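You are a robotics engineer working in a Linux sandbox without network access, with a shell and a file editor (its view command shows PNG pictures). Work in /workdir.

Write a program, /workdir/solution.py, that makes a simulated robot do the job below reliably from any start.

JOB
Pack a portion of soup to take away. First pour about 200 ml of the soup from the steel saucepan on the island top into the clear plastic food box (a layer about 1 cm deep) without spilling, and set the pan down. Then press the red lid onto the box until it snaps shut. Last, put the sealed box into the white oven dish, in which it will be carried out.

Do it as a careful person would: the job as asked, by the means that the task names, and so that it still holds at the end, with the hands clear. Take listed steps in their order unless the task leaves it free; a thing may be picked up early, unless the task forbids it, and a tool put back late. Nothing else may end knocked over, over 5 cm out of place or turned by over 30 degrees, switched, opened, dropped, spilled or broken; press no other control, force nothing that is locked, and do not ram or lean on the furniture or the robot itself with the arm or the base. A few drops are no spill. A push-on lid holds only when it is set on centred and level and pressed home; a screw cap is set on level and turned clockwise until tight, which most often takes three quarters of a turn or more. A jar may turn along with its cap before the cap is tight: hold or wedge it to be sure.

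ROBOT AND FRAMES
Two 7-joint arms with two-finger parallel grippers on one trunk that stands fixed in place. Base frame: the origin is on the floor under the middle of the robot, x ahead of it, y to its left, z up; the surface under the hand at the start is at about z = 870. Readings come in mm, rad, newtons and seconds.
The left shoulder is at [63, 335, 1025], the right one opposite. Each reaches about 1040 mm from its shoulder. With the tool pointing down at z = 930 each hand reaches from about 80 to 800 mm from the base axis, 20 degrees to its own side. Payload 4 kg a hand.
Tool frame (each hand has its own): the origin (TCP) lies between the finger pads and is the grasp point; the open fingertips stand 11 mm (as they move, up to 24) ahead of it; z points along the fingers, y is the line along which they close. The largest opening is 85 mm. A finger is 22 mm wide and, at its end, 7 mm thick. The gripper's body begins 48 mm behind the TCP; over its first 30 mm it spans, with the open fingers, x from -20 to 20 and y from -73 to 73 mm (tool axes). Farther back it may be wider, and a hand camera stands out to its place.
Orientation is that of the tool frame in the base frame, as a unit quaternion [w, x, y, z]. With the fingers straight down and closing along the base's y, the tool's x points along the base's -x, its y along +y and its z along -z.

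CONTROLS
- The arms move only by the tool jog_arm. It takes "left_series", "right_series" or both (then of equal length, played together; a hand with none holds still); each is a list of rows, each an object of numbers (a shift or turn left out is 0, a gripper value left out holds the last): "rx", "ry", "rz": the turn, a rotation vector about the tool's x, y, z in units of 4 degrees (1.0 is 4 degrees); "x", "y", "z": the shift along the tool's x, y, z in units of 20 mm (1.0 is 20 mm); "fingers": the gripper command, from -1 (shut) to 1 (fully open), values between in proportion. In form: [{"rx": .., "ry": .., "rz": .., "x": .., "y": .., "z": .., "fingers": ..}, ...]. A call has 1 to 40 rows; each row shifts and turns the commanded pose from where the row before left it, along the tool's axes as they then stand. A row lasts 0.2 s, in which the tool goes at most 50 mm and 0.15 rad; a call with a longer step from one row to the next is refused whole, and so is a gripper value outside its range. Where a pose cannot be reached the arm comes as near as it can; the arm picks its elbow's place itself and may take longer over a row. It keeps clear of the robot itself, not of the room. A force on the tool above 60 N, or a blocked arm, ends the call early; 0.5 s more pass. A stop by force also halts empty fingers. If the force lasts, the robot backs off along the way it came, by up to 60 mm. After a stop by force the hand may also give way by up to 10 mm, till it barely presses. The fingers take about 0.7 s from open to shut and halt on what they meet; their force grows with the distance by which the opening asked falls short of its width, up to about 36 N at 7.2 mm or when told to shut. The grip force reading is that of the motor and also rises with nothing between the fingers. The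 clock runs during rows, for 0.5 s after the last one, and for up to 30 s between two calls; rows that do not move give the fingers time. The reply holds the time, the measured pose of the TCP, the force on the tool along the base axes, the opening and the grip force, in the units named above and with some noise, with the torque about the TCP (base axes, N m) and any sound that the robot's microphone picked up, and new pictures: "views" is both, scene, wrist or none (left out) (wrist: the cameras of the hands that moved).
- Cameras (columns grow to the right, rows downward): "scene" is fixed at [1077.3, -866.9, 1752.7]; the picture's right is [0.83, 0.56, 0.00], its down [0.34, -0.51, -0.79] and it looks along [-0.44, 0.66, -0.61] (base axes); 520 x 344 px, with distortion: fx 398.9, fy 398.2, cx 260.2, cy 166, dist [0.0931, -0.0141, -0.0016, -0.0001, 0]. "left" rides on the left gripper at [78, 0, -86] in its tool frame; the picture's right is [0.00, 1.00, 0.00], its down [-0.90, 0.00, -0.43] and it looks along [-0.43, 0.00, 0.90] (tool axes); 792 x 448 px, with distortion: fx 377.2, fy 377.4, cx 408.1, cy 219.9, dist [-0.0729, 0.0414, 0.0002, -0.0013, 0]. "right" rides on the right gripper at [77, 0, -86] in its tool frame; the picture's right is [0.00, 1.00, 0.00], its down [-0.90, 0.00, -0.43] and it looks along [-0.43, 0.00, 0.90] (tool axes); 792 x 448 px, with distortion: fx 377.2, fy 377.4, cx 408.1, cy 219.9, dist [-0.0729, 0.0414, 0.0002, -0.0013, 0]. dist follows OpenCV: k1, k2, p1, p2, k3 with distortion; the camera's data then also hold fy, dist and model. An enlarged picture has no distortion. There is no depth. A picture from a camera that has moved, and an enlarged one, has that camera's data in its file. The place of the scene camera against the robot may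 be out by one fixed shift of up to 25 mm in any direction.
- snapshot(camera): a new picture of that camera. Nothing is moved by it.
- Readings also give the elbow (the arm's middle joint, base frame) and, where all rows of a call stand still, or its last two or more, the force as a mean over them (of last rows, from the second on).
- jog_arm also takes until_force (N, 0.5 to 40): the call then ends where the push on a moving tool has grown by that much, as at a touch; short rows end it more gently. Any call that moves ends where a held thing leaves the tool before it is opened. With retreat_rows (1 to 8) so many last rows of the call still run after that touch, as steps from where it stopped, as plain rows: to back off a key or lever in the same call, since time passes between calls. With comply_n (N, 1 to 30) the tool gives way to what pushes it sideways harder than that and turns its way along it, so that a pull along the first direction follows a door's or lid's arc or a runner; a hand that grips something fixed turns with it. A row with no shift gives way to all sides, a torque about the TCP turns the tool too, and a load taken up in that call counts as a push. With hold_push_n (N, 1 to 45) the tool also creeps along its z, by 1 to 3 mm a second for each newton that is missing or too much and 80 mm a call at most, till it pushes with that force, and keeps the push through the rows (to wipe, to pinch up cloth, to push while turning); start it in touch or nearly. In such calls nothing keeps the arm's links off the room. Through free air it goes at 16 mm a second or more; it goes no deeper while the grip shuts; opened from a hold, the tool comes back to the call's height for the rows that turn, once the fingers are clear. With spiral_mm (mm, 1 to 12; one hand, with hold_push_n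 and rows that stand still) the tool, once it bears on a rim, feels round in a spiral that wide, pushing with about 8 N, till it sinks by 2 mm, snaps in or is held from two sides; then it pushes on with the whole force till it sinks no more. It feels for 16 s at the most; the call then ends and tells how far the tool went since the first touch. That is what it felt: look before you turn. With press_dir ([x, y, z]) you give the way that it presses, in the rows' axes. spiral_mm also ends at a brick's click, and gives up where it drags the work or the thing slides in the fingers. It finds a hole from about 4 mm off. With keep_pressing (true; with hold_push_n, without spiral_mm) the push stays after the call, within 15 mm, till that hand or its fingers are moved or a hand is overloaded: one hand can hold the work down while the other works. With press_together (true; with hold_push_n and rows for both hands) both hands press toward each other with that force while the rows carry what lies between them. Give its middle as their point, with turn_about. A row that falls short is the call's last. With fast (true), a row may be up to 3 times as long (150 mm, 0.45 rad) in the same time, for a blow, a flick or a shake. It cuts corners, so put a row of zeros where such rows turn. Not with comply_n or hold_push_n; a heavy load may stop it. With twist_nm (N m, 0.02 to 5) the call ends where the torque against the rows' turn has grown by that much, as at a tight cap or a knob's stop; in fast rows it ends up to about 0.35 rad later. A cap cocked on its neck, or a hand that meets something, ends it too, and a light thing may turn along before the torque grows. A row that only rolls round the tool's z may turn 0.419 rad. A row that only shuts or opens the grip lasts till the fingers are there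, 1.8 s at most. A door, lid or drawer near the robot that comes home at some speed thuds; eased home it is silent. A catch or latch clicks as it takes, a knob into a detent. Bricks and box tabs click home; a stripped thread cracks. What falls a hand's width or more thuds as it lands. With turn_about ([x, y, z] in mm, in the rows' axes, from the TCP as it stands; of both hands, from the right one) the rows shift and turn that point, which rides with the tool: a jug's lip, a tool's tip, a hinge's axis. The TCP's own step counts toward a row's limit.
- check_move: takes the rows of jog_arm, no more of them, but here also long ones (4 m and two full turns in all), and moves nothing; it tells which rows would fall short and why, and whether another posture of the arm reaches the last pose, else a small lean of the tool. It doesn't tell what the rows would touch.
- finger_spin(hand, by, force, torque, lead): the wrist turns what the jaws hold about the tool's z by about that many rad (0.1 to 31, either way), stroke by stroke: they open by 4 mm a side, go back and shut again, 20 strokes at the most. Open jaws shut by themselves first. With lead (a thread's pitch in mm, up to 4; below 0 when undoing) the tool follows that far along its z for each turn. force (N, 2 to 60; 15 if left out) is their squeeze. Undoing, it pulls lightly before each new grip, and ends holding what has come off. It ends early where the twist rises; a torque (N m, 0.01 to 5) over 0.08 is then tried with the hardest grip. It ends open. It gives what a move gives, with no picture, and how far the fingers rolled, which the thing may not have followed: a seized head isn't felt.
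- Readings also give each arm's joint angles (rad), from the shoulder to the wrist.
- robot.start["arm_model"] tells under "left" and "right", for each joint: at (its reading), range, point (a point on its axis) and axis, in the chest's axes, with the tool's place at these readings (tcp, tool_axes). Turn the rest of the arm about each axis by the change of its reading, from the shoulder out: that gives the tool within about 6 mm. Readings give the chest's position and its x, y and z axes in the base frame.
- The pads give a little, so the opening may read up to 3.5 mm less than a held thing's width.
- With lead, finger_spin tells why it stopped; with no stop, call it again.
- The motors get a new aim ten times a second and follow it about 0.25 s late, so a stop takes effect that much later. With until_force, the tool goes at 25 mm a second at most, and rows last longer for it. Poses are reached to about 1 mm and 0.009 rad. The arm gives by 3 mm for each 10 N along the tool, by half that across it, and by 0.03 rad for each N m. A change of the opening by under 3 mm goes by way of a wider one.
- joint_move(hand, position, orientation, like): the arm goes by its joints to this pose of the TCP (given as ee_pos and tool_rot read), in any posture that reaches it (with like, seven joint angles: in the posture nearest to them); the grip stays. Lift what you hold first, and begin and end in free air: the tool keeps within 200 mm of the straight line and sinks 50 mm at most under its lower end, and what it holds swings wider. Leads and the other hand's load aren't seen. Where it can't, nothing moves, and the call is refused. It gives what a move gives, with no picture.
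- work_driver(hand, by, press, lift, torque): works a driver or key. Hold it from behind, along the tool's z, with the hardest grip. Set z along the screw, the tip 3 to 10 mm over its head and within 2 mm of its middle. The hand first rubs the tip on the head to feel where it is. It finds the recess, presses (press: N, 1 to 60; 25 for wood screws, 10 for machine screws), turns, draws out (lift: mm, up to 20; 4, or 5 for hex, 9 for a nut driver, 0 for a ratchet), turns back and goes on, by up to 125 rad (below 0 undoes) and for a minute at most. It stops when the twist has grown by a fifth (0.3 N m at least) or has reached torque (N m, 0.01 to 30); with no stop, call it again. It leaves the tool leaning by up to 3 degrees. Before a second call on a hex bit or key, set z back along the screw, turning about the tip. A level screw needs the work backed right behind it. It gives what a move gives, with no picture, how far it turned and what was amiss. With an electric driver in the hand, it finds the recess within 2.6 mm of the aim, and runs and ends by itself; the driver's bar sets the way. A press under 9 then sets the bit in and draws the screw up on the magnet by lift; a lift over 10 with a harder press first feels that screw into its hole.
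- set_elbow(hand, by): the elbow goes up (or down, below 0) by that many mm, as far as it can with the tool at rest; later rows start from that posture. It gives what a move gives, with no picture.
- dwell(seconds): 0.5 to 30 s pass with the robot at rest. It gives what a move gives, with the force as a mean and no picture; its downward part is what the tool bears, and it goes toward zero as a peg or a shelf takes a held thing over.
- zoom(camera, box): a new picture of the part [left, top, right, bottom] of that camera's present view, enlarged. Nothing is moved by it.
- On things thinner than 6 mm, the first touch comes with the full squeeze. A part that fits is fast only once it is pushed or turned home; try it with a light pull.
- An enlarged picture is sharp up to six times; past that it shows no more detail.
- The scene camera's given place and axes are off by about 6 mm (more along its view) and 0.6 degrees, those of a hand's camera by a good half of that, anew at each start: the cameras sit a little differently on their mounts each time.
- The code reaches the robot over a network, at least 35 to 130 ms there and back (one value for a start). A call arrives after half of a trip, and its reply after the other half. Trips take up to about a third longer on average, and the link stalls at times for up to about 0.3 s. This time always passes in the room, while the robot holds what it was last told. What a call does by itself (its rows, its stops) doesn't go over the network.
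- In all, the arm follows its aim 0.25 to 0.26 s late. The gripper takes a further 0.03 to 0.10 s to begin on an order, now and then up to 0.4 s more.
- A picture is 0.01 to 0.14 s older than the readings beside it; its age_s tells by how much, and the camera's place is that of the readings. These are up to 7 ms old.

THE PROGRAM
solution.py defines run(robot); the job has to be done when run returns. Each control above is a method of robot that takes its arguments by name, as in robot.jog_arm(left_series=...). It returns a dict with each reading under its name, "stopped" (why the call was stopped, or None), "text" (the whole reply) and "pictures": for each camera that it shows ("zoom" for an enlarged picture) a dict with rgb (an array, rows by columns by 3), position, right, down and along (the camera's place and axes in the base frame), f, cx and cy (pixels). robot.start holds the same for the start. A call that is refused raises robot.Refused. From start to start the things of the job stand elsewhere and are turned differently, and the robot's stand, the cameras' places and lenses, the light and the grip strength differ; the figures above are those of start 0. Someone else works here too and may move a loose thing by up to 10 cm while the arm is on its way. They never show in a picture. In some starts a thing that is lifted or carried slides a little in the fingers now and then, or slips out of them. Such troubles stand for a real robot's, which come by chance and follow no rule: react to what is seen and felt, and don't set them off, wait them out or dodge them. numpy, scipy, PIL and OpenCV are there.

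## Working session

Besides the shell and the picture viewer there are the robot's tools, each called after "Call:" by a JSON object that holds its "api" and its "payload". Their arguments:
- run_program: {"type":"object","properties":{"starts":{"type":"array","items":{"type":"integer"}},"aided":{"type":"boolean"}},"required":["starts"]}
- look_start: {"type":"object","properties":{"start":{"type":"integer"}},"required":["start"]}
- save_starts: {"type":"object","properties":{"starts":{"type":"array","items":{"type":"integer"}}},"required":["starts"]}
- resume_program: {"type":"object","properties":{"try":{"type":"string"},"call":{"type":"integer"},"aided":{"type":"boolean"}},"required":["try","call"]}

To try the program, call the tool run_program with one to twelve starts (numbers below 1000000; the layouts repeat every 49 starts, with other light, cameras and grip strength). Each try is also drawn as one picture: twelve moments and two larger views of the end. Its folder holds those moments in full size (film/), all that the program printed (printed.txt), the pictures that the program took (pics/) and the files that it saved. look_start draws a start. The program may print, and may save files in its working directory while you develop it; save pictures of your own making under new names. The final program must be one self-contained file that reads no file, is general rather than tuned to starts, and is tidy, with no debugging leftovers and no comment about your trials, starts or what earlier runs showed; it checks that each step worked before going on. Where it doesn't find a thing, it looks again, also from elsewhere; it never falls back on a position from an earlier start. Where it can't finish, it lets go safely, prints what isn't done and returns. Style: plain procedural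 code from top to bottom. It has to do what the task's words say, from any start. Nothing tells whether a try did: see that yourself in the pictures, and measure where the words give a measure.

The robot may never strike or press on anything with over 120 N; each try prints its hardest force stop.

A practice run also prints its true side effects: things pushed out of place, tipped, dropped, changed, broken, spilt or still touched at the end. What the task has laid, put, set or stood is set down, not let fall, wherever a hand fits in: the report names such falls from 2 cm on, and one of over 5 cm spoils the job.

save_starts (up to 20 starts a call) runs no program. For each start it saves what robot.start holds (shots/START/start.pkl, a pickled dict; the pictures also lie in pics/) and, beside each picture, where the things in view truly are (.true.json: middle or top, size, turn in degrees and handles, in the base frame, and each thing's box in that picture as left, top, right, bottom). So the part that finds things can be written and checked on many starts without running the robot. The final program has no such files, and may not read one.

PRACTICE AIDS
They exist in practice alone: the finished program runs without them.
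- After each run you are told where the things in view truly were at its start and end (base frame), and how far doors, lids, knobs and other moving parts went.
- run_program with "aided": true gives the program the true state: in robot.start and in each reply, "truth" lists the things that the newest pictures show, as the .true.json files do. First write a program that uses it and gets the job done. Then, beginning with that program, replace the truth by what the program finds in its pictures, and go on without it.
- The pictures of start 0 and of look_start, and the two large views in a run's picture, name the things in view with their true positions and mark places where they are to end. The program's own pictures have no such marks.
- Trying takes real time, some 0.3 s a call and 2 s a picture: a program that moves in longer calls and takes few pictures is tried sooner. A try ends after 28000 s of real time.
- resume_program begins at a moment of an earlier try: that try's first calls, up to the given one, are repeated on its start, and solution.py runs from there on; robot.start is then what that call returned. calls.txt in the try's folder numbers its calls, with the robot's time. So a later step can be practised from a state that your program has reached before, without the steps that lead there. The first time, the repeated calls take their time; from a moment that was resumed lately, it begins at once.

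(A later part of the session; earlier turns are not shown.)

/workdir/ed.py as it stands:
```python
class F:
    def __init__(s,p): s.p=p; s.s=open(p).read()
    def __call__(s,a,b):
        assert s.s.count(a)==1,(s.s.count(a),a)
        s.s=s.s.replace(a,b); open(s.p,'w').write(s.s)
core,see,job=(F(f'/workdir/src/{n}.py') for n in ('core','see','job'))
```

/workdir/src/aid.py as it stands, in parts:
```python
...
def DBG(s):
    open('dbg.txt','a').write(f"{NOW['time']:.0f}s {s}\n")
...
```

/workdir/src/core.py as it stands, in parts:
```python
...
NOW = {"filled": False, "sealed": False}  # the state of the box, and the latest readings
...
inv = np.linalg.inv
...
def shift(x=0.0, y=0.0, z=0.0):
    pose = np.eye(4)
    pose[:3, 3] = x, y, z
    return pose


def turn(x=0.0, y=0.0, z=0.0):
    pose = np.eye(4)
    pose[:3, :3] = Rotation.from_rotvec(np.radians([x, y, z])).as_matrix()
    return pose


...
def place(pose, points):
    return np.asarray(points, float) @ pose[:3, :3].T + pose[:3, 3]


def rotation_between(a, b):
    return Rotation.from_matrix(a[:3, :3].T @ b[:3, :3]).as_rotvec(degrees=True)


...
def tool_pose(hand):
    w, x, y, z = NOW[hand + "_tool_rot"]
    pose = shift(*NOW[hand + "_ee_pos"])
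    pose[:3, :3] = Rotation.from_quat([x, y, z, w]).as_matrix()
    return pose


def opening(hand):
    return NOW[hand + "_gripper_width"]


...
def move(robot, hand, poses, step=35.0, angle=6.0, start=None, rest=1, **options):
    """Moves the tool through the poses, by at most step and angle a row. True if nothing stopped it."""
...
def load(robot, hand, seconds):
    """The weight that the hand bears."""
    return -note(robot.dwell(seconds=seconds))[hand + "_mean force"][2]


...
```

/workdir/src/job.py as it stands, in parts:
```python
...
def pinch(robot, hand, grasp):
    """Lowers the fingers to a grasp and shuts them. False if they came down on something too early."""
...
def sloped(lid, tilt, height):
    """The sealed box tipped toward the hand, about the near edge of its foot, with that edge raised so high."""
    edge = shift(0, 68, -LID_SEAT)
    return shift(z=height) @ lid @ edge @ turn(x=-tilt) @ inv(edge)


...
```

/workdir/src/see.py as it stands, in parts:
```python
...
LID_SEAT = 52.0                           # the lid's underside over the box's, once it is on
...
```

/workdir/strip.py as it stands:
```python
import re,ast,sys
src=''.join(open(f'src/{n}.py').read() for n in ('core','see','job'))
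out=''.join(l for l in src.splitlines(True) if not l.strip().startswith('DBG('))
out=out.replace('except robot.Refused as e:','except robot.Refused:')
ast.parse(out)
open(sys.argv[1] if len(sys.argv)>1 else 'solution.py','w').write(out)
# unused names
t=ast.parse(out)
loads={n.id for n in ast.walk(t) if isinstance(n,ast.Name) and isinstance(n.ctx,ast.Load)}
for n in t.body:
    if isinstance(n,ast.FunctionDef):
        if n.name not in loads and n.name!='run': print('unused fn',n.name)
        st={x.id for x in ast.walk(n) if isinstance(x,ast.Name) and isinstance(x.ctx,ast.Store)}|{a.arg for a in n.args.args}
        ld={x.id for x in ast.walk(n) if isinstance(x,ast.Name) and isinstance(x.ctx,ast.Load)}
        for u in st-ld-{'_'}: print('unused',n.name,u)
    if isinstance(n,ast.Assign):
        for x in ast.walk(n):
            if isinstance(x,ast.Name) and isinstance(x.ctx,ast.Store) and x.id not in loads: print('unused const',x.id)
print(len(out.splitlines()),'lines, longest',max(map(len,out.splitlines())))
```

```bash
cd /workdir; cat src/see.py; cat src/aid.py; cat build.sh; cat summ.py
```

```text
# ---------------------------------------------------------------- the things

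def trace(corners, step=6.0):
    """Evenly spaced points along a line, each with the level normal to its right."""
    corners = np.array(corners, float)
    run = np.concatenate([[0], np.cumsum(norm(np.diff(corners, axis=0), axis=1))])
    marks = np.arange(1, run[-1] - 1, step)
    points, ahead = (np.column_stack([np.interp(marks + more, run, axis) for axis in corners.T]) for more in (0, 0.5))
    normals = np.cross(ahead - points, UP)
    return np.stack([points, normals / norm(normals, axis=1, keepdims=True)], axis=1)


def ring(length, width, radius, height):
    """The trace of a level rectangle with round corners."""
    angles = np.radians(np.arange(0.5, 361))
    spokes = np.column_stack([np.cos(angles), np.sin(angles)])
    corners = np.sign(spokes) * [length / 2 - radius, width / 2 - radius] + radius * spokes
    return trace(np.column_stack([corners, np.full(len(corners), height)]))


PAN_RADIUS, PAN_HEIGHT = 89.0, 97.0
BOX_SIZE = (177.0, 157.0, 61.0)
LID_SIZE = (185.0, 165.0)
LID_PANEL = 13.2                          # the lid's flat top, inside its ridge
LID_SEAT = 52.0                           # the lid's underside over the box's, once it is on
DISH_FLOOR = 5.0
RIM = {"pan": ring(174, 174, 87, 96), "box": ring(170, 150, 23, 57),
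       "lid": ring(*LID_SIZE, 28, 10), "dish": ring(292, 216, 31, 60)}
EDGES = {"pan": np.vstack([trace([[-185 + 65 * side, 10 * side, 84], [-185 - 65 * side, 10 * side, 84]], 4)
                           for side in (1, -1)]),
         "box": ring(154, 134, 17, 2),
         "lid": np.zeros((0, 2, 3)),
         "dish": np.vstack([trace(np.array([[150, -64, 58], [175, -44, 58], [175, 44, 58], [150, 64, 58]]) * [side, side, 1])
                            for side in (1, -1)])}
SOUP_LINE = ring(166, 166, 83, 85)        # up to here the pan's wall mirrors the red soup
PORTION_LINE = ring(155, 135, 17, 12)
OUTLINE = {name: np.vstack([RIM[name], EDGES[name]])[:, 0] for name in RIM}
LEAST_MATCH = {"pan": 1.1, "box": 0.9, "lid": 1.35, "dish": 0.85}
LEAST_FIT = {"pan": 0.25, "box": 0.2, "lid": 0.45, "dish": 0.22}


# ---------------------------------------------------------------- seeing

def camera_pose(picture):
    pose = shift(*picture["position"])
    pose[:3, :3] = np.column_stack([picture["right"], picture["down"], picture["along"]])
    return pose


def lens_of(picture):
    return np.array([[picture["f"], 0, picture["cx"]], [0, picture.get("fy", picture["f"]), picture["cy"]], [0, 0, 1]])


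def straighten(picture):
    """A view: the picture without distortion, and the matrix that projects the base frame into it."""
    image, lens = np.float32(picture["rgb"]), lens_of(picture)
    if picture.get("dist") is not None:
        maps = cv2.initUndistortRectifyMap(lens, np.array(picture["dist"]), None, lens, image.shape[1::-1], cv2.CV_32FC1)
        image = cv2.remap(image, *maps, cv2.INTER_CUBIC, borderMode=cv2.BORDER_REPLICATE)
    return {"image": image.clip(0, 255), "projection": lens @ inv(camera_pose(picture))[:3],
            "eye": np.array(picture["position"]), "along": np.array(picture["along"]), "focal": picture["f"]}


def look(robot, camera, thing=None):
    """A new view from a camera, enlarged around the thing if that is far away."""
    first = robot.start["pictures"][camera]
    pose = tool_pose(camera) @ MOUNTS[camera] if camera in HANDS else camera_pose(first)
    if thing is not None and distance(pose, thing) > 400:
        spot = place(inv(pose) @ thing, [0, 0, 30])
        corners = (spot + [[-260, -190, 0], [260, 190, 0]]) @ lens_of(first).T / spot[2]
        box = corners[:, :2].clip(0, first["rgb"].shape[1::-1]).astype(int)
        if (box[1] - box[0]).min() > 40:
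            return straighten(robot.zoom(camera=camera, box=box.ravel().tolist())["pictures"]["zoom"])
    return straighten(robot.snapshot(camera=camera)["pictures"][camera])


def sample(view, image, poses, points):
    """The image's values at the points of a thing, for each of its poses; NaN where they lie outside the image."""
    matrices = view["projection"] @ poses
    projected = points @ matrices[:, :, :3].transpose(0, 2, 1) + matrices[:, None, :, 3]
    depth = np.maximum(projected[..., 2], 1e-3)
    columns, rows = (np.float32(projected[..., k] / depth).clip(-9, 9999) for k in (0, 1))
    return cv2.remap(image, columns, rows, cv2.INTER_LINEAR, borderValue=(np.nan,) * 4)


def layers(view, pose):
    """The logarithms of red, green and blue, and the redness, smoothed over about 1 mm at the pose's distance."""
    image = cv2.GaussianBlur(view["image"], (0, 0), max(0.6, view["focal"] / norm(pose[:3, 3] - view["eye"])))
    red, green = image[..., 0], image[..., 1]
    return np.dstack([np.log(image + 8), (red - green) / (red + green + 10)])


def lid_silhouette(eye):
    """The lid's outline as seen from a point: the foot of the skirt in front, the round shoulder behind."""
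    points, normals = RIM["lid"].swapaxes(0, 1)
    out, up = ((eye - points) * normals).sum(1, keepdims=True), (eye - points)[:, 2:]
    across = (up * normals - out * UP) / np.hypot(out, up)
    points = points * [1, 1, 0] + (out < 0) * (11 * UP + 6 * (across - normals))
    beside_tabs = (across[:, 2] > -0.1) | (np.abs(points[:, 1]) > 35)
    return np.stack([points, across], axis=1)[beside_tabs]


def portion_silhouette(eye):
    """The outline of the soup in the box as seen from a point: its bottom in front, its surface behind."""
    points, normals = PORTION_LINE.swapaxes(0, 1)
    return np.stack([points - 8 * UP * (((eye - points) * normals).sum(1, keepdims=True) > 0), normals], axis=1)


def probe(view, image, poses, lines):
    """The image's values on the lines, outside and inside of them, and ahead and behind along them."""
    normals, tangents = lines[:, 1], np.cross(UP, lines[:, 1])
    points = np.vstack([lines[:, 0] + 2.5 * way for way in (0, normals, -normals, tangents, -tangents)])
    return sample(view, image, poses, points).reshape(len(poses), 5, len(lines), -1).swapaxes(0, 1)


def red_edge(view, image, poses, lines, contrast):
    _, outer, inner, _, _ = probe(view, image, poses, lines)
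    return np.tanh((inner - outer)[..., 3] / contrast)


def pale_edge(view, image, poses, lines):
    """How clearly the image changes across the lines, where that isn't the edge of something as dark as a finger."""
    _, outer, inner, ahead, behind = probe(view, image, poses, lines)
    edge = np.tanh((norm((outer - inner)[..., :3], axis=-1) - norm((ahead - behind)[..., :3], axis=-1)) / 0.25)
    return edge * np.clip(2 + 3 * (inner - outer)[..., 0], 0, 1)


def evidence(view, image, name, poses):
    """For each pose and each point of a thing's lines, how well the image bears it out (at most 1).

    The lid and the soup end where the red ends. Pan, box and dish show a bright rim and further edges.
    """
    eye = place(inv(poses.mean(0)), view["eye"])
    if name == "lid":
        return red_edge(view, image, poses, lid_silhouette(eye), 0.25)
    on, outer, inner, _, _ = probe(view, image, poses, RIM[name])
    ridge = sum(np.tanh((on - side)[..., 1:3].mean(-1) / 0.1) for side in (outer, inner))
    support = np.hstack([ridge, pale_edge(view, image, poses, EDGES[name])]) / 2
    if name == "dish" or name == "box" and not NOW["filled"]:
        return support
    return np.hstack([support, red_edge(view, image, poses, SOUP_LINE if name == "pan" else portion_silhouette(eye), 0.14)])


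def fit(view, name, pose, spread, pivot=np.eye(4)):
    """The pose near the given one that the view bears out best, and how well it does.

    spread tells how far it may be off along and about the thing's axes, taken at the pivot.
    The camera's place along its view is fitted too.
    """
    image, free = layers(view, pose), np.diag([*spread, 4])[np.array([*spread, 4]) > 0]

    def varied(values):
        changes, steps = np.tile(np.eye(4), (len(values), 1, 1)), values @ free
        changes[:, :3, 3], changes[:, :3, :3] = steps[:, :3], Rotation.from_rotvec(steps[:, 3:6], degrees=True).as_matrix()
        return pose @ pivot @ changes @ inv(pivot)

    def support(values):
        return evidence(view, image, name, varied(values) + (values @ free)[:, 6:, None] * (shift(*view["along"]) - shift()))

    def cost(values):
        return 0.002 * (values ** 2).sum(0) - np.nan_to_num(support(values.T)).mean(1)

    first = np.random.default_rng(0).normal(size=(600, len(free))).clip(-4, 4)
    best = differential_evolution(cost, [(-4, 4)] * len(free), init=first[np.argsort(cost(first.T))[:60]], seed=0,
                                  maxiter=40, tol=0.002, polish=False, updating="deferred", vectorized=True)
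    votes = support(best.x[None])
    return varied(best.x[None])[0], np.nansum(votes) / max(np.isfinite(votes).sum(), 0.5 * votes.size)


def well_coloured(view, image, name, pose):
    """Whether it is red inside the rim, as with the pan and the lid, or not, as with the box and the dish."""
    scale, share = {"pan": (0.75, 0.5), "box": (0.93, 0.75 if NOW["filled"] else 0.2)}.get(name, (0.9, 0.5))
    redness = sample(view, image, pose[None], RIM[name][:, 0] * [scale, scale, 1])[..., 3]
    return ((redness > 0.2).sum() > share * np.isfinite(redness).sum()) == (name in ("pan", "lid"))


def candidates(view, name, centre, span):
    """Level poses around a pose and at its height, with how well their rims follow the view's edges, the best first."""
    cell, lines = max(3.0, span / 160), RIM[name]
    steps = np.arange(-span, span, cell)
    plane = shift(*centre[:3, 3])
    image = layers(view, plane)
    top = sample(view, image, np.array([plane @ shift(y=y) for y in steps]), np.outer(steps, [1, 0, 0]) + lines[0, 0] * UP)
    top, noise = (top[..., 3:], 0.03) if name == "lid" else (top[..., :3], 0.02)
    slope = np.nan_to_num(np.gradient(top, axis=1) + 1j * np.gradient(top, axis=0))
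    real, imaginary, power = (cv2.GaussianBlur(np.float32(part.sum(2)), (0, 0), 1.2)
                              for part in ((slope ** 2).real, (slope ** 2).imag, np.abs(slope) ** 2))
    reach = int(norm(lines[:, 0, :2], axis=1).max() / cell) + 2
    yaws, scores = [0] if name == "pan" else range(0, 180, 5), []
    for yaw in yaws:
        points, normals = ((lines[:, k, 0] + 1j * lines[:, k, 1]) * np.exp(1j * np.radians(yaw)) for k in (0, 1))
        kernel = np.zeros((2 * reach + 1,) * 2, complex)
        np.add.at(kernel, tuple(np.rint(part / cell + reach).astype(int) for part in (points.imag, points.real)), normals ** 2)
        scores.append(sum(cv2.filter2D(part / (power + noise ** 2), -1, np.float32(weights), borderType=cv2.BORDER_CONSTANT)
                          for part, weights in ((real, kernel.real), (imaginary, kernel.imag))) / len(lines))
    best, turned = np.max(scores, axis=0), np.argmax(scores, axis=0)
    peaks = sorted(np.argwhere((best == cv2.dilate(best, np.ones((5, 5)))) & (best > 0.3)), key=lambda at: -best[tuple(at)])
    found = [(plane @ shift(steps[c], steps[r]) @ turn(z=yaws[turned[r, c]]), best[r, c]) for r, c in peaks[:40]]
    return [(pose, score) for pose, score in found if well_coloured(view, image, name, pose)]


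def heights_of(name):
    return (6.0, LID_SEAT + 2) if name == "lid" else (0.0,)


def glimpse(view, name, centre, span):
    """A few places, well apart, where the view may show a thing."""
    places = []
    for pose, _ in candidates(view, name, standing(*centre, 0, heights_of(name)[0]), span):
        if pose[0, 3] > 0 and all(distance(pose, other) > 120 for other in places):
            places.append(pose)
    return places[:5]


def with_handle(view, pan):
    """The pan turned so that its handle lies where the view shows both of its edges, above all near the wall."""
    poses = fit(view, "pan", pan, [4, 4, 0, 0, 0, 0])[0] @ np.array([turn(z=yaw) for yaw in np.arange(0, 360, 1.5)])
    outward, inward = np.hsplit(pale_edge(view, layers(view, pan), poses, EDGES["pan"]), 2)
    votes = np.nan_to_num(np.minimum(outward, inward[:, ::-1]))
    return poses[np.argmax(votes @ np.linspace(1, 0, votes.shape[1]))]


def or_propped(view, lid, quality):
    """The fitted lid, or one that is propped up on one side if that fits clearly better."""
    raised = shift(*25 * (view["eye"] - lid[:3, 3]) / norm(view["eye"] - lid[:3, 3])) @ lid
    fits = [fit(view, "lid", raised @ turn(*tilt), [4, 4, 4, 4, 4, 3]) for tilt in ((20, 0), (-20, 0), (0, 20), (0, -20))]
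    propped = max(fits, key=lambda found: found[1])
    return propped if propped[1] > quality + 0.07 else (lid, quality)


def pick_out(view, name, near):
    """The pose of a thing that a view from above shows somewhere around a place, or None."""
    matches = []
    for height in heights_of(name):
        for pose, score in candidates(view, name, standing(*near[:2, 3], 0, height), 330)[:3]:
            pose = with_handle(view, pose) if name == "pan" else pose
            pose, quality = fit(view, name, pose, [4, 4, 3, 3, 3, 3] if name == "lid" else [4, 4, 0, 0, 0, 3])
            DBG(f"    cand {name} s {score:.2f} q {quality:.2f} {pose[:3, 3]}")
            if quality > LEAST_FIT[name]:
                matches.append((pose, quality, score))
    if not matches:
        return None
    pose, quality, score = max(matches, key=lambda match: sum(match[1:]))
    if name == "lid":
        pose, quality = or_propped(view, pose, quality)
    return pose if score + quality > LEAST_MATCH[name] else None


def measure(robot, camera, name, guess):
    """The pose of a thing that is expected at the guess but may have been moved, or None if it isn't seen."""
    view, starts = look(robot, camera, guess), [guess]
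    for pose, _ in candidates(view, name, guess, 250)[:4]:
        twist = 0 if name == "pan" else wrap(yaw_of(pose) - yaw_of(guess), 180)
        if 10 < distance(pose, guess) < 130:
            starts.append(shift(*(pose - guess)[:3, 3]) @ guess @ turn(z=twist))
    spread = [5, 5, 1, 1.5, 1.5, 3] if name == "lid" else [5, 5, 0, 0, 0, 3]
    pose, quality = max((fit(view, name, start, spread) for start in starts), key=lambda found: found[1])
    DBG(f"    measured {name} q {quality:.2f}")
    return pose if quality > LEAST_FIT[name] else None


def in_hand(robot, camera, hand, name, hold, spread, pivot=np.eye(4)):
    """How a thing lies in a hand, by a new view of it; as before where that doesn't show it."""
    guess = tool_pose(hand) @ hold
    pose, quality = fit(look(robot, camera, guess), name, guess, spread, pivot)
    DBG(f"    held {name} q {quality:.2f}")
    return inv(tool_pose(hand)) @ pose if quality > LEAST_FIT[name] else hold

import pickle, time
LOG=[]
np.set_printoptions(precision=1, suppress=True, linewidth=200)
def DBG(s):
    open('dbg.txt','a').write(f"{NOW['time']:.0f}s {s}\n")
TN={'pan':'saucepan','box':'food box','lid':'lid','dish':'oven dish'}
TRUTH={}; TAG=['',None]; FRESH=[]
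def true_pose(name,near=None):
    t=TRUTH[TN[name]]; c=np.array(t['centre'])
    if name=='pan':
        v=np.array(t['handles'][0])-c; u=v[:2]/norm(v[:2]); yaw=bearing(-u)
        if t['tilt']<1: yaw=t['yaw']+180; tilt=0
        else: tilt=np.degrees(np.arctan2(v[2],norm(v[:2])))-18.2
        return shift(*c)@turn(z=yaw)@turn(y=tilt)@shift(83,0,-48.5)
    yaw=t['yaw']+180
    if near is not None: yaw=yaw_of(near)+wrap(yaw-yaw_of(near),180)
    if name=='lid':
        tilt=turn(y=-3.7 if abs(wrap(yaw-t['yaw']))>90 else 3.7) if c[2]<890 and t['tilt']>2 else np.eye(4)
        return shift(*c)@turn(z=yaw)@tilt@shift(z=-8.5)
    return standing(c[0],c[1],yaw)
class Spy:
    def __init__(s,r): s.r=r; s.start=r.start; s.Refused=r.Refused
    def __getattr__(s,k):
        f=getattr(s.r,k)
        if k not in('snapshot','zoom'): return f
        def g(**a):
            r=f(**a); FRESH[:]=[t['name'] for t in r.get('truth') or []]
            for t in r.get('truth') or []: TRUTH[t['name']]=t
            LOG.append(1)
            if a['camera']=='scene' and k=='zoom': TAG[:]='scene box',SEEN.get('box')
            pickle.dump(dict(tag=TAG[0],camera=a['camera'],pic=r['pictures']['zoom' if k=='zoom' else a['camera']],truth=dict(TRUTH),seen=list(FRESH),guess=TAG[1],now={k:v for k,v in NOW.items() if k not in('pictures','truth','text')}),open(f'log{len(LOG):03d}.pkl','wb'))
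            return r
        return g
def ERR(name,p):
    if p is None: return f'#{len(LOG)} NONE'
    if TN[name] not in TRUTH: return f'#{len(LOG)} {p[:3,3]}'
    t=true_pose(name,p); return f"#{len(LOG)} err {(inv(t)@p)[:3,3]} rot {rotation_between(t,p)}"+('' if TN[name] in FRESH else ' (stale)')
def PANERR(robot,hand,hold):
    TAG[:]='check pan',hold; robot.snapshot(camera=hand)
    return ERR('pan',tool_pose(hand)@hold)+(f" clearance {how_tipped(true_pose('pan'))[2]:.0f}" if TRUTH else '')
def _wrap():
    global find,measure,in_hand,note,run,pick_out
    f0,m0,i0,n0,r0,p0=find,measure,in_hand,note,run,pick_out
    def find(robot,name):
        TAG[:]='pick '+name,None; p=f0(robot,name); DBG(f"found {name} {p[:3,3]} {yaw_of(p):.0f} "+ERR(name,p)); return p
    def measure(robot,camera,name,guess):
        TAG[:]='measure '+name,guess; p=m0(robot,camera,name,guess); DBG(f"  measure {name} "+ERR(name,p)); return p
    def in_hand(robot,camera,hand,name,hold,*a):
        TAG[:]=('hold ' if camera==hand else 'held ')+name,hold if camera==hand else tool_pose(hand)@hold; h=i0(robot,camera,hand,name,hold,*a)
        DBG(f"   hold {name} change {(inv(hold)@h)[:3,3]} {rotation_between(hold,h)} "+ERR(name,tool_pose(hand)@h)); return h
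    def note(reply):
        n0(reply)
        if reply.get('heard'): DBG(f"HEARD {reply['heard']}")
        if NOW['time']>800: raise SystemError('time guard')
        return reply
    def run(robot):
        t0=time.process_time(); r0(Spy(robot)); print('cpu',time.process_time()-t0)
_wrap()
#!/bin/bash
cd /workdir; f=""; for n in "$@"; do f="$f src/$n.py"; done; cat $f > solution.py; python3 -m py_compile solution.py
import sys,glob,re
for f in sorted(glob.glob(f'runs/{sys.argv[1]}*/dbg.txt')):
    out=[]
    for l in open(f):
        for pat,fmt in [(r'twist pan by (\S+)','twist{}'),(r'draw box','draw'),(r'pan touched at (\S+)','P'),(r'pan w ([0-7]\.\d) ','PANLOST'),(r'hold pan change','panslid'),(r'BOX MOVED','MOVED'),(r'dosed (\S+)','dose {}'),
          (r'lid pinched (\w)\w+ w (\S+)','L{}{}'),(r'lid height (\S+)','h{}'),(r'pressed to \S+ F .*, (\S+)\]','press{}'),(r'HEARD (\w+)','{}'),(r'arrange box (\[.*\]) twist (\S+)','arr{}{}'),(r'NONE','NONE'),(r'refused','REF'),
          (r'clamped (\S+) g (\S+)','C{} g{}'),(r'bad clamp','BADCLAMP'),(r'box w (\S+) .* sag \[ *(\S+)','w{} sag{}'),(r'LIFT REJ','REJ'),(r'carried (\S+)','car:{}'),(r'box touched at (\S+) .* w (\S+)','T{} w{}'),(r'hand on rim','rim'),(r'in dish (\[.*?\])','in{}')]:
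            m=re.search(pat,l)
            if m: out.append(fmt.format(*m.groups()))
    print(f.split('/')[1].replace('_start','s'),re.sub(' +',' ',' '.join(out)).replace('[0. 0.]','').replace(' car:None',''))
```

```bash
cd /workdir; python3 summ.py 054; python3 summ.py 052
```

```text
054s21 draw P dose 2.06 LT11.9 h53.4 snap press15.6 arr-30 C20.7 g22.6 w20.4 sag1.3 T34.3 w19.6 rim in[33.9 -4.1 55.7]
054s22 draw draw P dose 1.87 LT12.2 h52.6 snap press15.1 arr-75 C20.3 g21.5 w20.3 sag2.2 T36.9 w19.3 pop rim snap press14.3 in[-24.7 0.3 54.4]
054s42 P dose 1.96 LT12.0 h52.9 snap press15.1 arr75 C20.4 g24.6 w20.4 sag2.9 T34.8 w19.8 rim in[-30.7 -6.5 56.5]
054s47 P dose 2.11 LT11.9 h53.1 snap press13.7 C20.7 g32.8 w20.4 sag2.5 T16.2 w20.4 rim in[10.2 -5. 54.7]
054s48 twist140 P dose 2.06 LT12.0 h53.4 snap press12.1 arr-60 C20.6 g31.8 w20.6 sag2.6 T16.5 w20.6 rim in[25.5 -8.1 54.7]
054s50 twist-40 P dose 1.89 LT12.0 h52.9 snap press16.7 arr75 C20.5 g23.8 w20.5 sag3.1 T37.9 w18.8 rim in[-25.3 -10.6 55.3]
054s54 twist-60 P dose 2.16 LT12.0 h53.0 snap press14.1 arr-75 C20.8 g26.8 w20.5 sag2. T17.0 w20.5 rim in[10.7 -5.1 58. ]
054s58 P dose 2.11 LT12.1 h53.1 snap press12.5 arr30 C20.9 g38.1 w20.4 sag2.5 T17.4 w20.4 in[-29.5 -6.9 53.9]
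054s59 twist-20 P PANLOST twist-20 P dose 2.25 LT12.2 h52.8 snap press15.1 arr-75 C20.8 g36.9 w20.4 sag2.4 T15.1 w20.4 in[28.2 2. 55.9]
054s62 P dose 1.91 LT11.8 h52.7 snap press13.4 arr75 C20.2 g44.8 w20.2 sag1.9 T14.0 w20.2 in[29.1 11.6 54.9]
054s63 twist-40 P dose 2.05 LT12.1 h52.9 snap press15.8 arr-60 C20.6 g37.0 w20.3 sag1.8 T13.9 w20.3 rim in[ 2.8 -10.6 55.9]
054s65 P dose 1.88 REF LT12.2 REF h52.8 snap press13.7 arr75 C20.5 g21.9 w20.5 sag2.2 T21.2 w19.8 in[31.1 3.5 56.6]
052s21 draw P panslid P dose 1.89 LT12.1 h53.3 snap press14.6 arr-30 C20.6 g22.8 w20.0 sag0.8 T47.1 w16.9 w16.9 sag0. rim in[32.8 -4.3 53.7]
052s22 draw draw P dose 2.07 LT12.0 h52.9 snap press12.2 arr75 C20.3 g22.1 w20.0 sag1.6 pop car:stopped
052s27 twist-60 P dose 2.01 LT11.9 h52.8 snap press16.4 arr75 C20.7 g25.9 w20.7 sag-0.7 T14.5 w19.8 rim in[-39.1 -6.4 54.7]
052s34 draw twist-20 P dose 1.88 LT11.9 press35.4 LT0.0 press27.1 LT12.1 h52.9 snap press17.4 arr-45 C20.2 g29.9 w20.1 sag0.1 T16.1 w20.1 in[40.4 -0.8 53.9]
052s36 twist-60 P dose 2.00 LT12.1 h52.7 snap press14.5 C20.2 g23.2 w20.2 sag-2.7 T10.3 w20.2 rim in[ 5.8 -7.9 54.2]
052s37 twist-140 P dose 2.06 LT11.9 h52.6 snap press14.5 C19.9 g23.1 w20.1 sag-0.9 T14.8 w20.1 rim in[-24.2 -6.6 54.2]
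052s39 twist-120 P dose 2.22 LT12.1 h52.9 snap press14.3 C20.3 g34.7 w19.8 sag-0.2 T13.7 w19.8 rim in[17.5 -2. 55. ]
052s40 P dose 1.87 LT12.1 h53.5 snap press13.4 C20.6 g25.8 w20.6 sag-1.9 T10.2 w20.6 rim in[36.4 -9.8 56.8]
052s41 P dose 1.98 LT12.0 h52.8 snap press14.3 C20.2 g31.1 w20.1 sag0. T18.8 w20.1 rim in[-35.9 -4.2 55.2]
052s42 P dose 2.11 LT12.2 h52.8 snap press13.5 arr90 C20.2 g23.8 w20.0 sag1. T38.2 w18.5 rim in[-29.5 -5.8 56.6]
052s43 twist-140 P dose 2.15 LT12.4 h52.9 snap press14.2 C20.4 g31.3 w20.4 sag-1.2 T11.3 w20.4 rim in[19.8 -4.5 55.1]
052s46 P dose 2.12 LT12.0 REF h52.9 snap press16.5 arr60 C20.2 g39.1 w20.2 sag-1.7 T10.5 w20.2 rim in[ 4.9 -10.4 54.2]
```

```bash
cd /workdir; cat > /tmp/e.py <<'EOF'
import sys; sys.path.insert(0,'/workdir')
from ed import *
job('''    route = [sloped(goal, tilt, height) for tilt, height in ((23, 78), (13, 54), (3, 37), (-4, 29), (-4, 0))]
    move(robot, hand, [pose @ grasp for pose in route], step=4, angle=2, rest=0, until_force=1.5)
    DBG(f"box touched at {place(inv(goal) @ tool_pose(hand) @ inv(grasp), [0, 68, -LID_SEAT])[2] + LID_SEAT:.1f} {rotation_between(goal, tool_pose(hand) @ inv(grasp))} w {opening(hand)} {NOW[hand + '_contact_force']} {NOW[hand + '_torque']}")
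    return place(inv(goal) @ tool_pose(hand) @ inv(grasp), [0, 68, -LID_SEAT])[2] + LID_SEAT
''','''    stages, height = ((23, 78), (13, 54), (3, 37), (-4, 29), (-4, 0)), BOX_CARRY
    for _ in range(3):
        route = [sloped(goal, tilt, lower) @ grasp for tilt, lower in stages if lower < height]
        move(robot, hand, route, step=4, angle=2, rest=0, until_force=1.5)
        before, height = height, place(inv(goal) @ tool_pose(hand) @ inv(grasp), BOX_HEEL)[2] + LID_SEAT
        DBG(f"box touched at {height:.1f} {rotation_between(goal, tool_pose(hand) @ inv(grasp))} w {opening(hand)} {NOW[hand + '_contact_force']} {NOW[hand + '_torque']}")
        if height < 22 or height > before - 4:
            break
    return height
''')
job('''    edge = shift(0, 68, -LID_SEAT)
    return shift(z=height) @ lid @ edge @ turn(x=-tilt) @ inv(edge)
''','''    heel = shift(*BOX_HEEL)
    return shift(z=height) @ lid @ heel @ turn(x=-tilt) @ inv(heel)
''')
job('''BOX_CARRY = 125.0  ''','''BOX_HEEL = (0.0, 68.0, -LID_SEAT)         # the edge of the box's foot that is next to the hand, from the lid
BOX_CARRY = 125.0  ''')
job('''    pinched = lid is not None and pinch(robot, hand, lid @ grasp)
    DBG(f"lid pinched {pinched} w {opening(hand)} {NOW['stopped']}")
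    if pinched and 9 < opening(hand) < 15:
''','''    if lid is not None and pinch(robot, hand, lid @ grasp) and 9 < opening(hand) < 15:
        DBG(f"lid pinched True w {opening(hand)} {NOW['stopped']}")
''')
job("full, tilt = load(robot, hand, 7) + poured","full, tilt = load(robot, hand, 12) + poured")
job("poured, tilt = full - load(robot, hand, 5), tilt - 1","poured, tilt = full - load(robot, hand, 9), tilt - 1")
job("step=10, angle=2, rest=6)","step=10, angle=2, rest=12 if poured > 1.4 else 6)")
EOF
python3 /tmp/e.py; python3 strip.py; cat runs/054_start22/printed.txt; ls runs/054_start22 | head -30
```

```text
1186 lines, longest 131
cpu 26.519381317
calls.txt
dbg.txt
film
film.png
log001.pkl
log002.pkl
log003.pkl
log004.pkl
log005.pkl
log006.pkl
log007.pkl
log008.pkl
log009.pkl
log010.pkl
log011.pkl
log012.pkl
log013.pkl
log014.pkl
log015.pkl
log016.pkl
log017.pkl
log018.pkl
log019.pkl
log020.pkl
log021.pkl
log022.pkl
log023.pkl
log024.pkl
log025.pkl
log026.pkl
```

Call:
{"api": "run_program", "payload": {"starts": [147,100,101,102,104,105,106,109,110,115,116,117]}}

```text
start 147: the program ran to its end; ended at 458 s after 197 calls; force stops 0; side effects: none; picture: runs/055_start147/film.png
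truly, at the start (base frame, mm): saucepan middle [480.0, -446.0, 919.0], turned -134.0 degrees; food box middle [522.0, -12.0, 900.0], turned -88.0 degrees; oven dish middle [909.0, 31.0, 900.0], turned -129.0 degrees; lid middle [390.0, 270.0, 883.0], turned 180.0 degrees
truly, at the end (base frame, mm): saucepan middle [558.0, -470.0, 919.0], turned -85.0 degrees; food box middle [915.0, 35.0, 906.0], turned 51.0 degrees; oven dish middle [909.0, 31.0, 900.0], turned -129.0 degrees

start 100: the program ran to its end; ended at 464 s after 219 calls; force stops 0; side effects: none; picture: runs/055_start100/film.png
truly, at the start (base frame, mm): saucepan middle [397.0, -564.0, 919.0], turned 178.0 degrees; food box middle [353.0, -113.0, 900.0], turned -174.0 degrees; oven dish middle [750.0, 97.0, 900.0], turned -11.0 degrees; lid middle [340.0, 270.0, 883.0], turned 180.0 degrees
truly, at the end (base frame, mm): saucepan middle [468.0, -632.0, 919.0], turned -100.0 degrees; food box middle [746.0, 104.0, 906.0], turned 169.0 degrees; oven dish middle [750.0, 97.0, 900.0], turned -11.0 degrees

start 101: the program ran to its end; ended at 334 s after 139 calls; force stops 0; side effects: none; picture: runs/055_start101/film.png
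truly, at the start (base frame, mm): saucepan middle [490.0, -285.0, 919.0], turned 90.0 degrees; food box middle [520.0, 41.0, 900.0], turned -71.0 degrees; oven dish middle [984.0, 112.0, 900.0], turned 162.0 degrees; lid middle [440.0, 270.0, 883.0], turned 180.0 degrees
truly, at the end (base frame, mm): saucepan middle [426.0, -329.0, 919.0], turned 150.0 degrees; food box middle [1014.0, 99.0, 906.0], turned 72.0 degrees; oven dish middle [984.0, 112.0, 900.0], turned 162.0 degrees

start 102: the program ran to its end; ended at 384 s after 157 calls; force stops 0; side effects: none; picture: runs/055_start102/film.png
truly, at the start (base frame, mm): saucepan middle [612.0, -237.0, 919.0], turned 94.0 degrees; food box middle [351.0, -111.0, 900.0], turned -100.0 degrees; oven dish middle [821.0, 216.0, 900.0], turned 65.0 degrees; lid middle [340.0, 270.0, 883.0], turned 180.0 degrees
truly, at the end (base frame, mm): saucepan middle [618.0, -241.0, 919.0], turned 93.0 degrees; food box middle [827.0, 220.0, 906.0], turned 156.0 degrees; oven dish middle [821.0, 216.0, 900.0], turned 65.0 degrees

start 104: the program ran to its end; ended at 466 s after 202 calls; force stops 0; side effects: none; picture: runs/055_start104/film.png
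truly, at the start (base frame, mm): saucepan middle [505.0, -433.0, 919.0], turned 26.0 degrees; food box middle [496.0, 39.0, 900.0], turned -23.0 degrees; oven dish middle [849.0, 142.0, 900.0], turned -6.0 degrees; lid middle [390.0, 270.0, 883.0], turned 180.0 degrees
truly, at the end (base frame, mm): saucepan middle [431.0, -540.0, 919.0], turned -83.0 degrees; food box middle [877.0, 140.0, 906.0], turned 85.0 degrees; oven dish middle [849.0, 142.0, 900.0], turned -6.0 degrees

start 105: the program ran to its end; ended at 391 s after 168 calls; force stops 0; side effects: none; picture: runs/055_start105/film.png
truly, at the start (base frame, mm): saucepan middle [573.0, -510.0, 919.0], turned 7.0 degrees; food box middle [400.0, 78.0, 900.0], turned -110.0 degrees; oven dish middle [599.0, -164.0, 900.0], turned 178.0 degrees; lid middle [390.0, 320.0, 883.0], turned 180.0 degrees
truly, at the end (base frame, mm): saucepan middle [493.0, -611.0, 919.0], turned -86.0 degrees; food box middle [602.0, -173.0, 906.0], turned 179.0 degrees; oven dish middle [599.0, -164.0, 900.0], turned 178.0 degrees

start 106: the program ran to its end; ended at 327 s after 127 calls; force stops 0; side effects: none; picture: runs/055_start106/film.png
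truly, at the start (base frame, mm): saucepan middle [616.0, -355.0, 919.0], turned 162.0 degrees; food box middle [474.0, -48.0, 900.0], turned 141.0 degrees; oven dish middle [977.0, 5.0, 900.0], turned -105.0 degrees; lid middle [390.0, 220.0, 883.0], turned 180.0 degrees
truly, at the end (base frame, mm): saucepan middle [632.0, -331.0, 919.0], turned 141.0 degrees; food box middle [986.0, 5.0, 906.0], turned -105.0 degrees; oven dish middle [977.0, 5.0, 900.0], turned -105.0 degrees

start 109: the program ran to its end; ended at 366 s after 156 calls; force stops 0; side effects: none; picture: runs/055_start109/film.png
truly, at the start (base frame, mm): saucepan middle [500.0, -500.0, 919.0], turned -62.0 degrees; food box middle [458.0, -122.0, 900.0], turned 75.0 degrees; oven dish middle [883.0, -16.0, 900.0], turned -133.0 degrees; lid middle [390.0, 270.0, 883.0], turned 180.0 degrees
truly, at the end (base frame, mm): saucepan middle [470.0, -503.0, 919.0], turned -90.0 degrees; food box middle [893.0, -15.0, 906.0], turned 47.0 degrees; oven dish middle [883.0, -16.0, 900.0], turned -133.0 degrees

start 110: the program ran to its end; ended at 516 s after 238 calls; force stops 0; side effects: none; picture: runs/055_start110/film.png
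truly, at the start (base frame, mm): saucepan middle [493.0, -374.0, 919.0], turned -109.0 degrees; food box middle [498.0, 86.0, 900.0], turned 102.0 degrees; oven dish middle [866.0, -76.0, 900.0], turned -154.0 degrees; lid middle [390.0, 320.0, 883.0], turned 180.0 degrees
truly, at the end (base frame, mm): saucepan middle [555.0, -368.0, 919.0], turned -66.0 degrees; food box middle [870.0, -79.0, 906.0], turned -155.0 degrees; oven dish middle [866.0, -76.0, 900.0], turned -154.0 degrees

start 115: the program ran to its end; ended at 306 s after 124 calls; force stops 0; side effects: none; picture: runs/055_start115/film.png
truly, at the start (base frame, mm): saucepan middle [565.0, -394.0, 919.0], turned -83.0 degrees; food box middle [546.0, 9.0, 900.0], turned 7.0 degrees; oven dish middle [832.0, 306.0, 900.0], turned 175.0 degrees; lid middle [340.0, 270.0, 883.0], turned 180.0 degrees
truly, at the end (base frame, mm): saucepan middle [590.0, -388.0, 919.0], turned -64.0 degrees; food box middle [866.0, 308.0, 906.0], turned 85.0 degrees; oven dish middle [832.0, 306.0, 900.0], turned 175.0 degrees

start 116: the program ran to its end; ended at 342 s after 141 calls; force stops 0; side effects: none; picture: runs/055_start116/film.png
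truly, at the start (base frame, mm): saucepan middle [502.0, -527.0, 919.0], turned 146.0 degrees; food box middle [342.0, -10.0, 900.0], turned -93.0 degrees; oven dish middle [752.0, -56.0, 900.0], turned -37.0 degrees; lid middle [340.0, 270.0, 883.0], turned 180.0 degrees
truly, at the end (base frame, mm): saucepan middle [500.0, -621.0, 919.0], turned -143.0 degrees; food box middle [759.0, -57.0, 906.0], turned 143.0 degrees; oven dish middle [752.0, -56.0, 900.0], turned -37.0 degrees

start 117: the program ran to its end; ended at 451 s after 216 calls; force stops 0; side effects: none; picture: runs/055_start117/film.png
truly, at the start (base frame, mm): saucepan middle [411.0, -301.0, 919.0], turned -97.0 degrees; food box middle [408.0, 30.0, 900.0], turned -15.0 degrees; oven dish middle [852.0, 193.0, 900.0], turned 104.0 degrees; lid middle [390.0, 270.0, 883.0], turned 180.0 degrees
truly, at the end (base frame, mm): saucepan middle [464.0, -285.0, 919.0], turned -56.0 degrees; food box middle [860.0, 192.0, 906.0], turned 104.0 degrees; oven dish middle [852.0, 193.0, 900.0], turned 104.0 degrees
```

```bash
cd /workdir; cp solution.py sol_v10.py; for n in core see job; do cp src/$n.py src/${n}_v10.py; done; for d in runs/055*; do echo $d $(cat $d/printed.txt); done; ls runs/055_start147 runs/055_start147/pics runs/055_start147/film; sed -n 1,12p runs/055_start147/calls.txt | cut -c1-300
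```

```text
runs/055_start100
runs/055_start101
runs/055_start102
runs/055_start104
runs/055_start105
runs/055_start106
runs/055_start109
runs/055_start110
runs/055_start115
runs/055_start116
runs/055_start117
runs/055_start147
runs/055_start147:
calls.txt
film
film.png
pics
printed.txt
solution.py

runs/055_start147/film:
00_0s.png
01_18s.png
02_34s.png
03_53s.png
04_82s.png
05_112s.png
06_149s.png
07_199s.png
08_255s.png
09_307s.png
10_369s.png
11_458s.png

runs/055_start147/pics:
000_left.json
000_left.png
000_right.json
000_right.png
000_scene.json
000_scene.png
005_scene.json
005_scene.png
008_right.json
008_right.png
011_scene.json
011_scene.png
014_right.json
014_right.png
019_right.json
019_right.png
023_right.json
023_right.png
026_right.json
026_right.png
027_zoom.json
027_zoom.png
033_right.json
033_right.png
035_right.json
035_right.png
046_zoom.json
046_zoom.png
049_zoom.json
049_zoom.png
064_right.json
064_right.png
067_right.json
067_right.png
072_right.json
072_right.png
083_right.json
083_right.png
087_right.json
087_right.png
088_zoom.json
088_zoom.png
093_right.json
093_right.png
095_right.json
095_right.png
134_scene.json
134_scene.png
137_left.json
137_left.png
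141_right.json
141_right.png
147_left.json
147_left.png
149_left.json
149_left.png
157_zoom.json
157_zoom.png
159_zoom.json
159_zoom.png
181_right.json
181_right.png
183_scene.json
183_scene.png
186_left.json
186_left.png
190_left.json
190_left.png
202_right.json
202_right.png
206_left.json
206_left.png
210_left.json
210_left.png
212_left.json
212_left.png
218_left.json
218_left.png
230_left.json
230_left.png
233_left.json
233_left.png
1 5.4 s joint_move
2 10.7 s joint_move
3 10.8 s snapshot
4 11.7 s jog_arm
5 14.8 s joint_move
6 14.9 s snapshot
7 18.3 s joint_move
8 18.3 s snapshot
9 19.6 s jog_arm
10 22.2 s joint_move
11 22.3 s snapshot
12 23.7 s jog_arm
```

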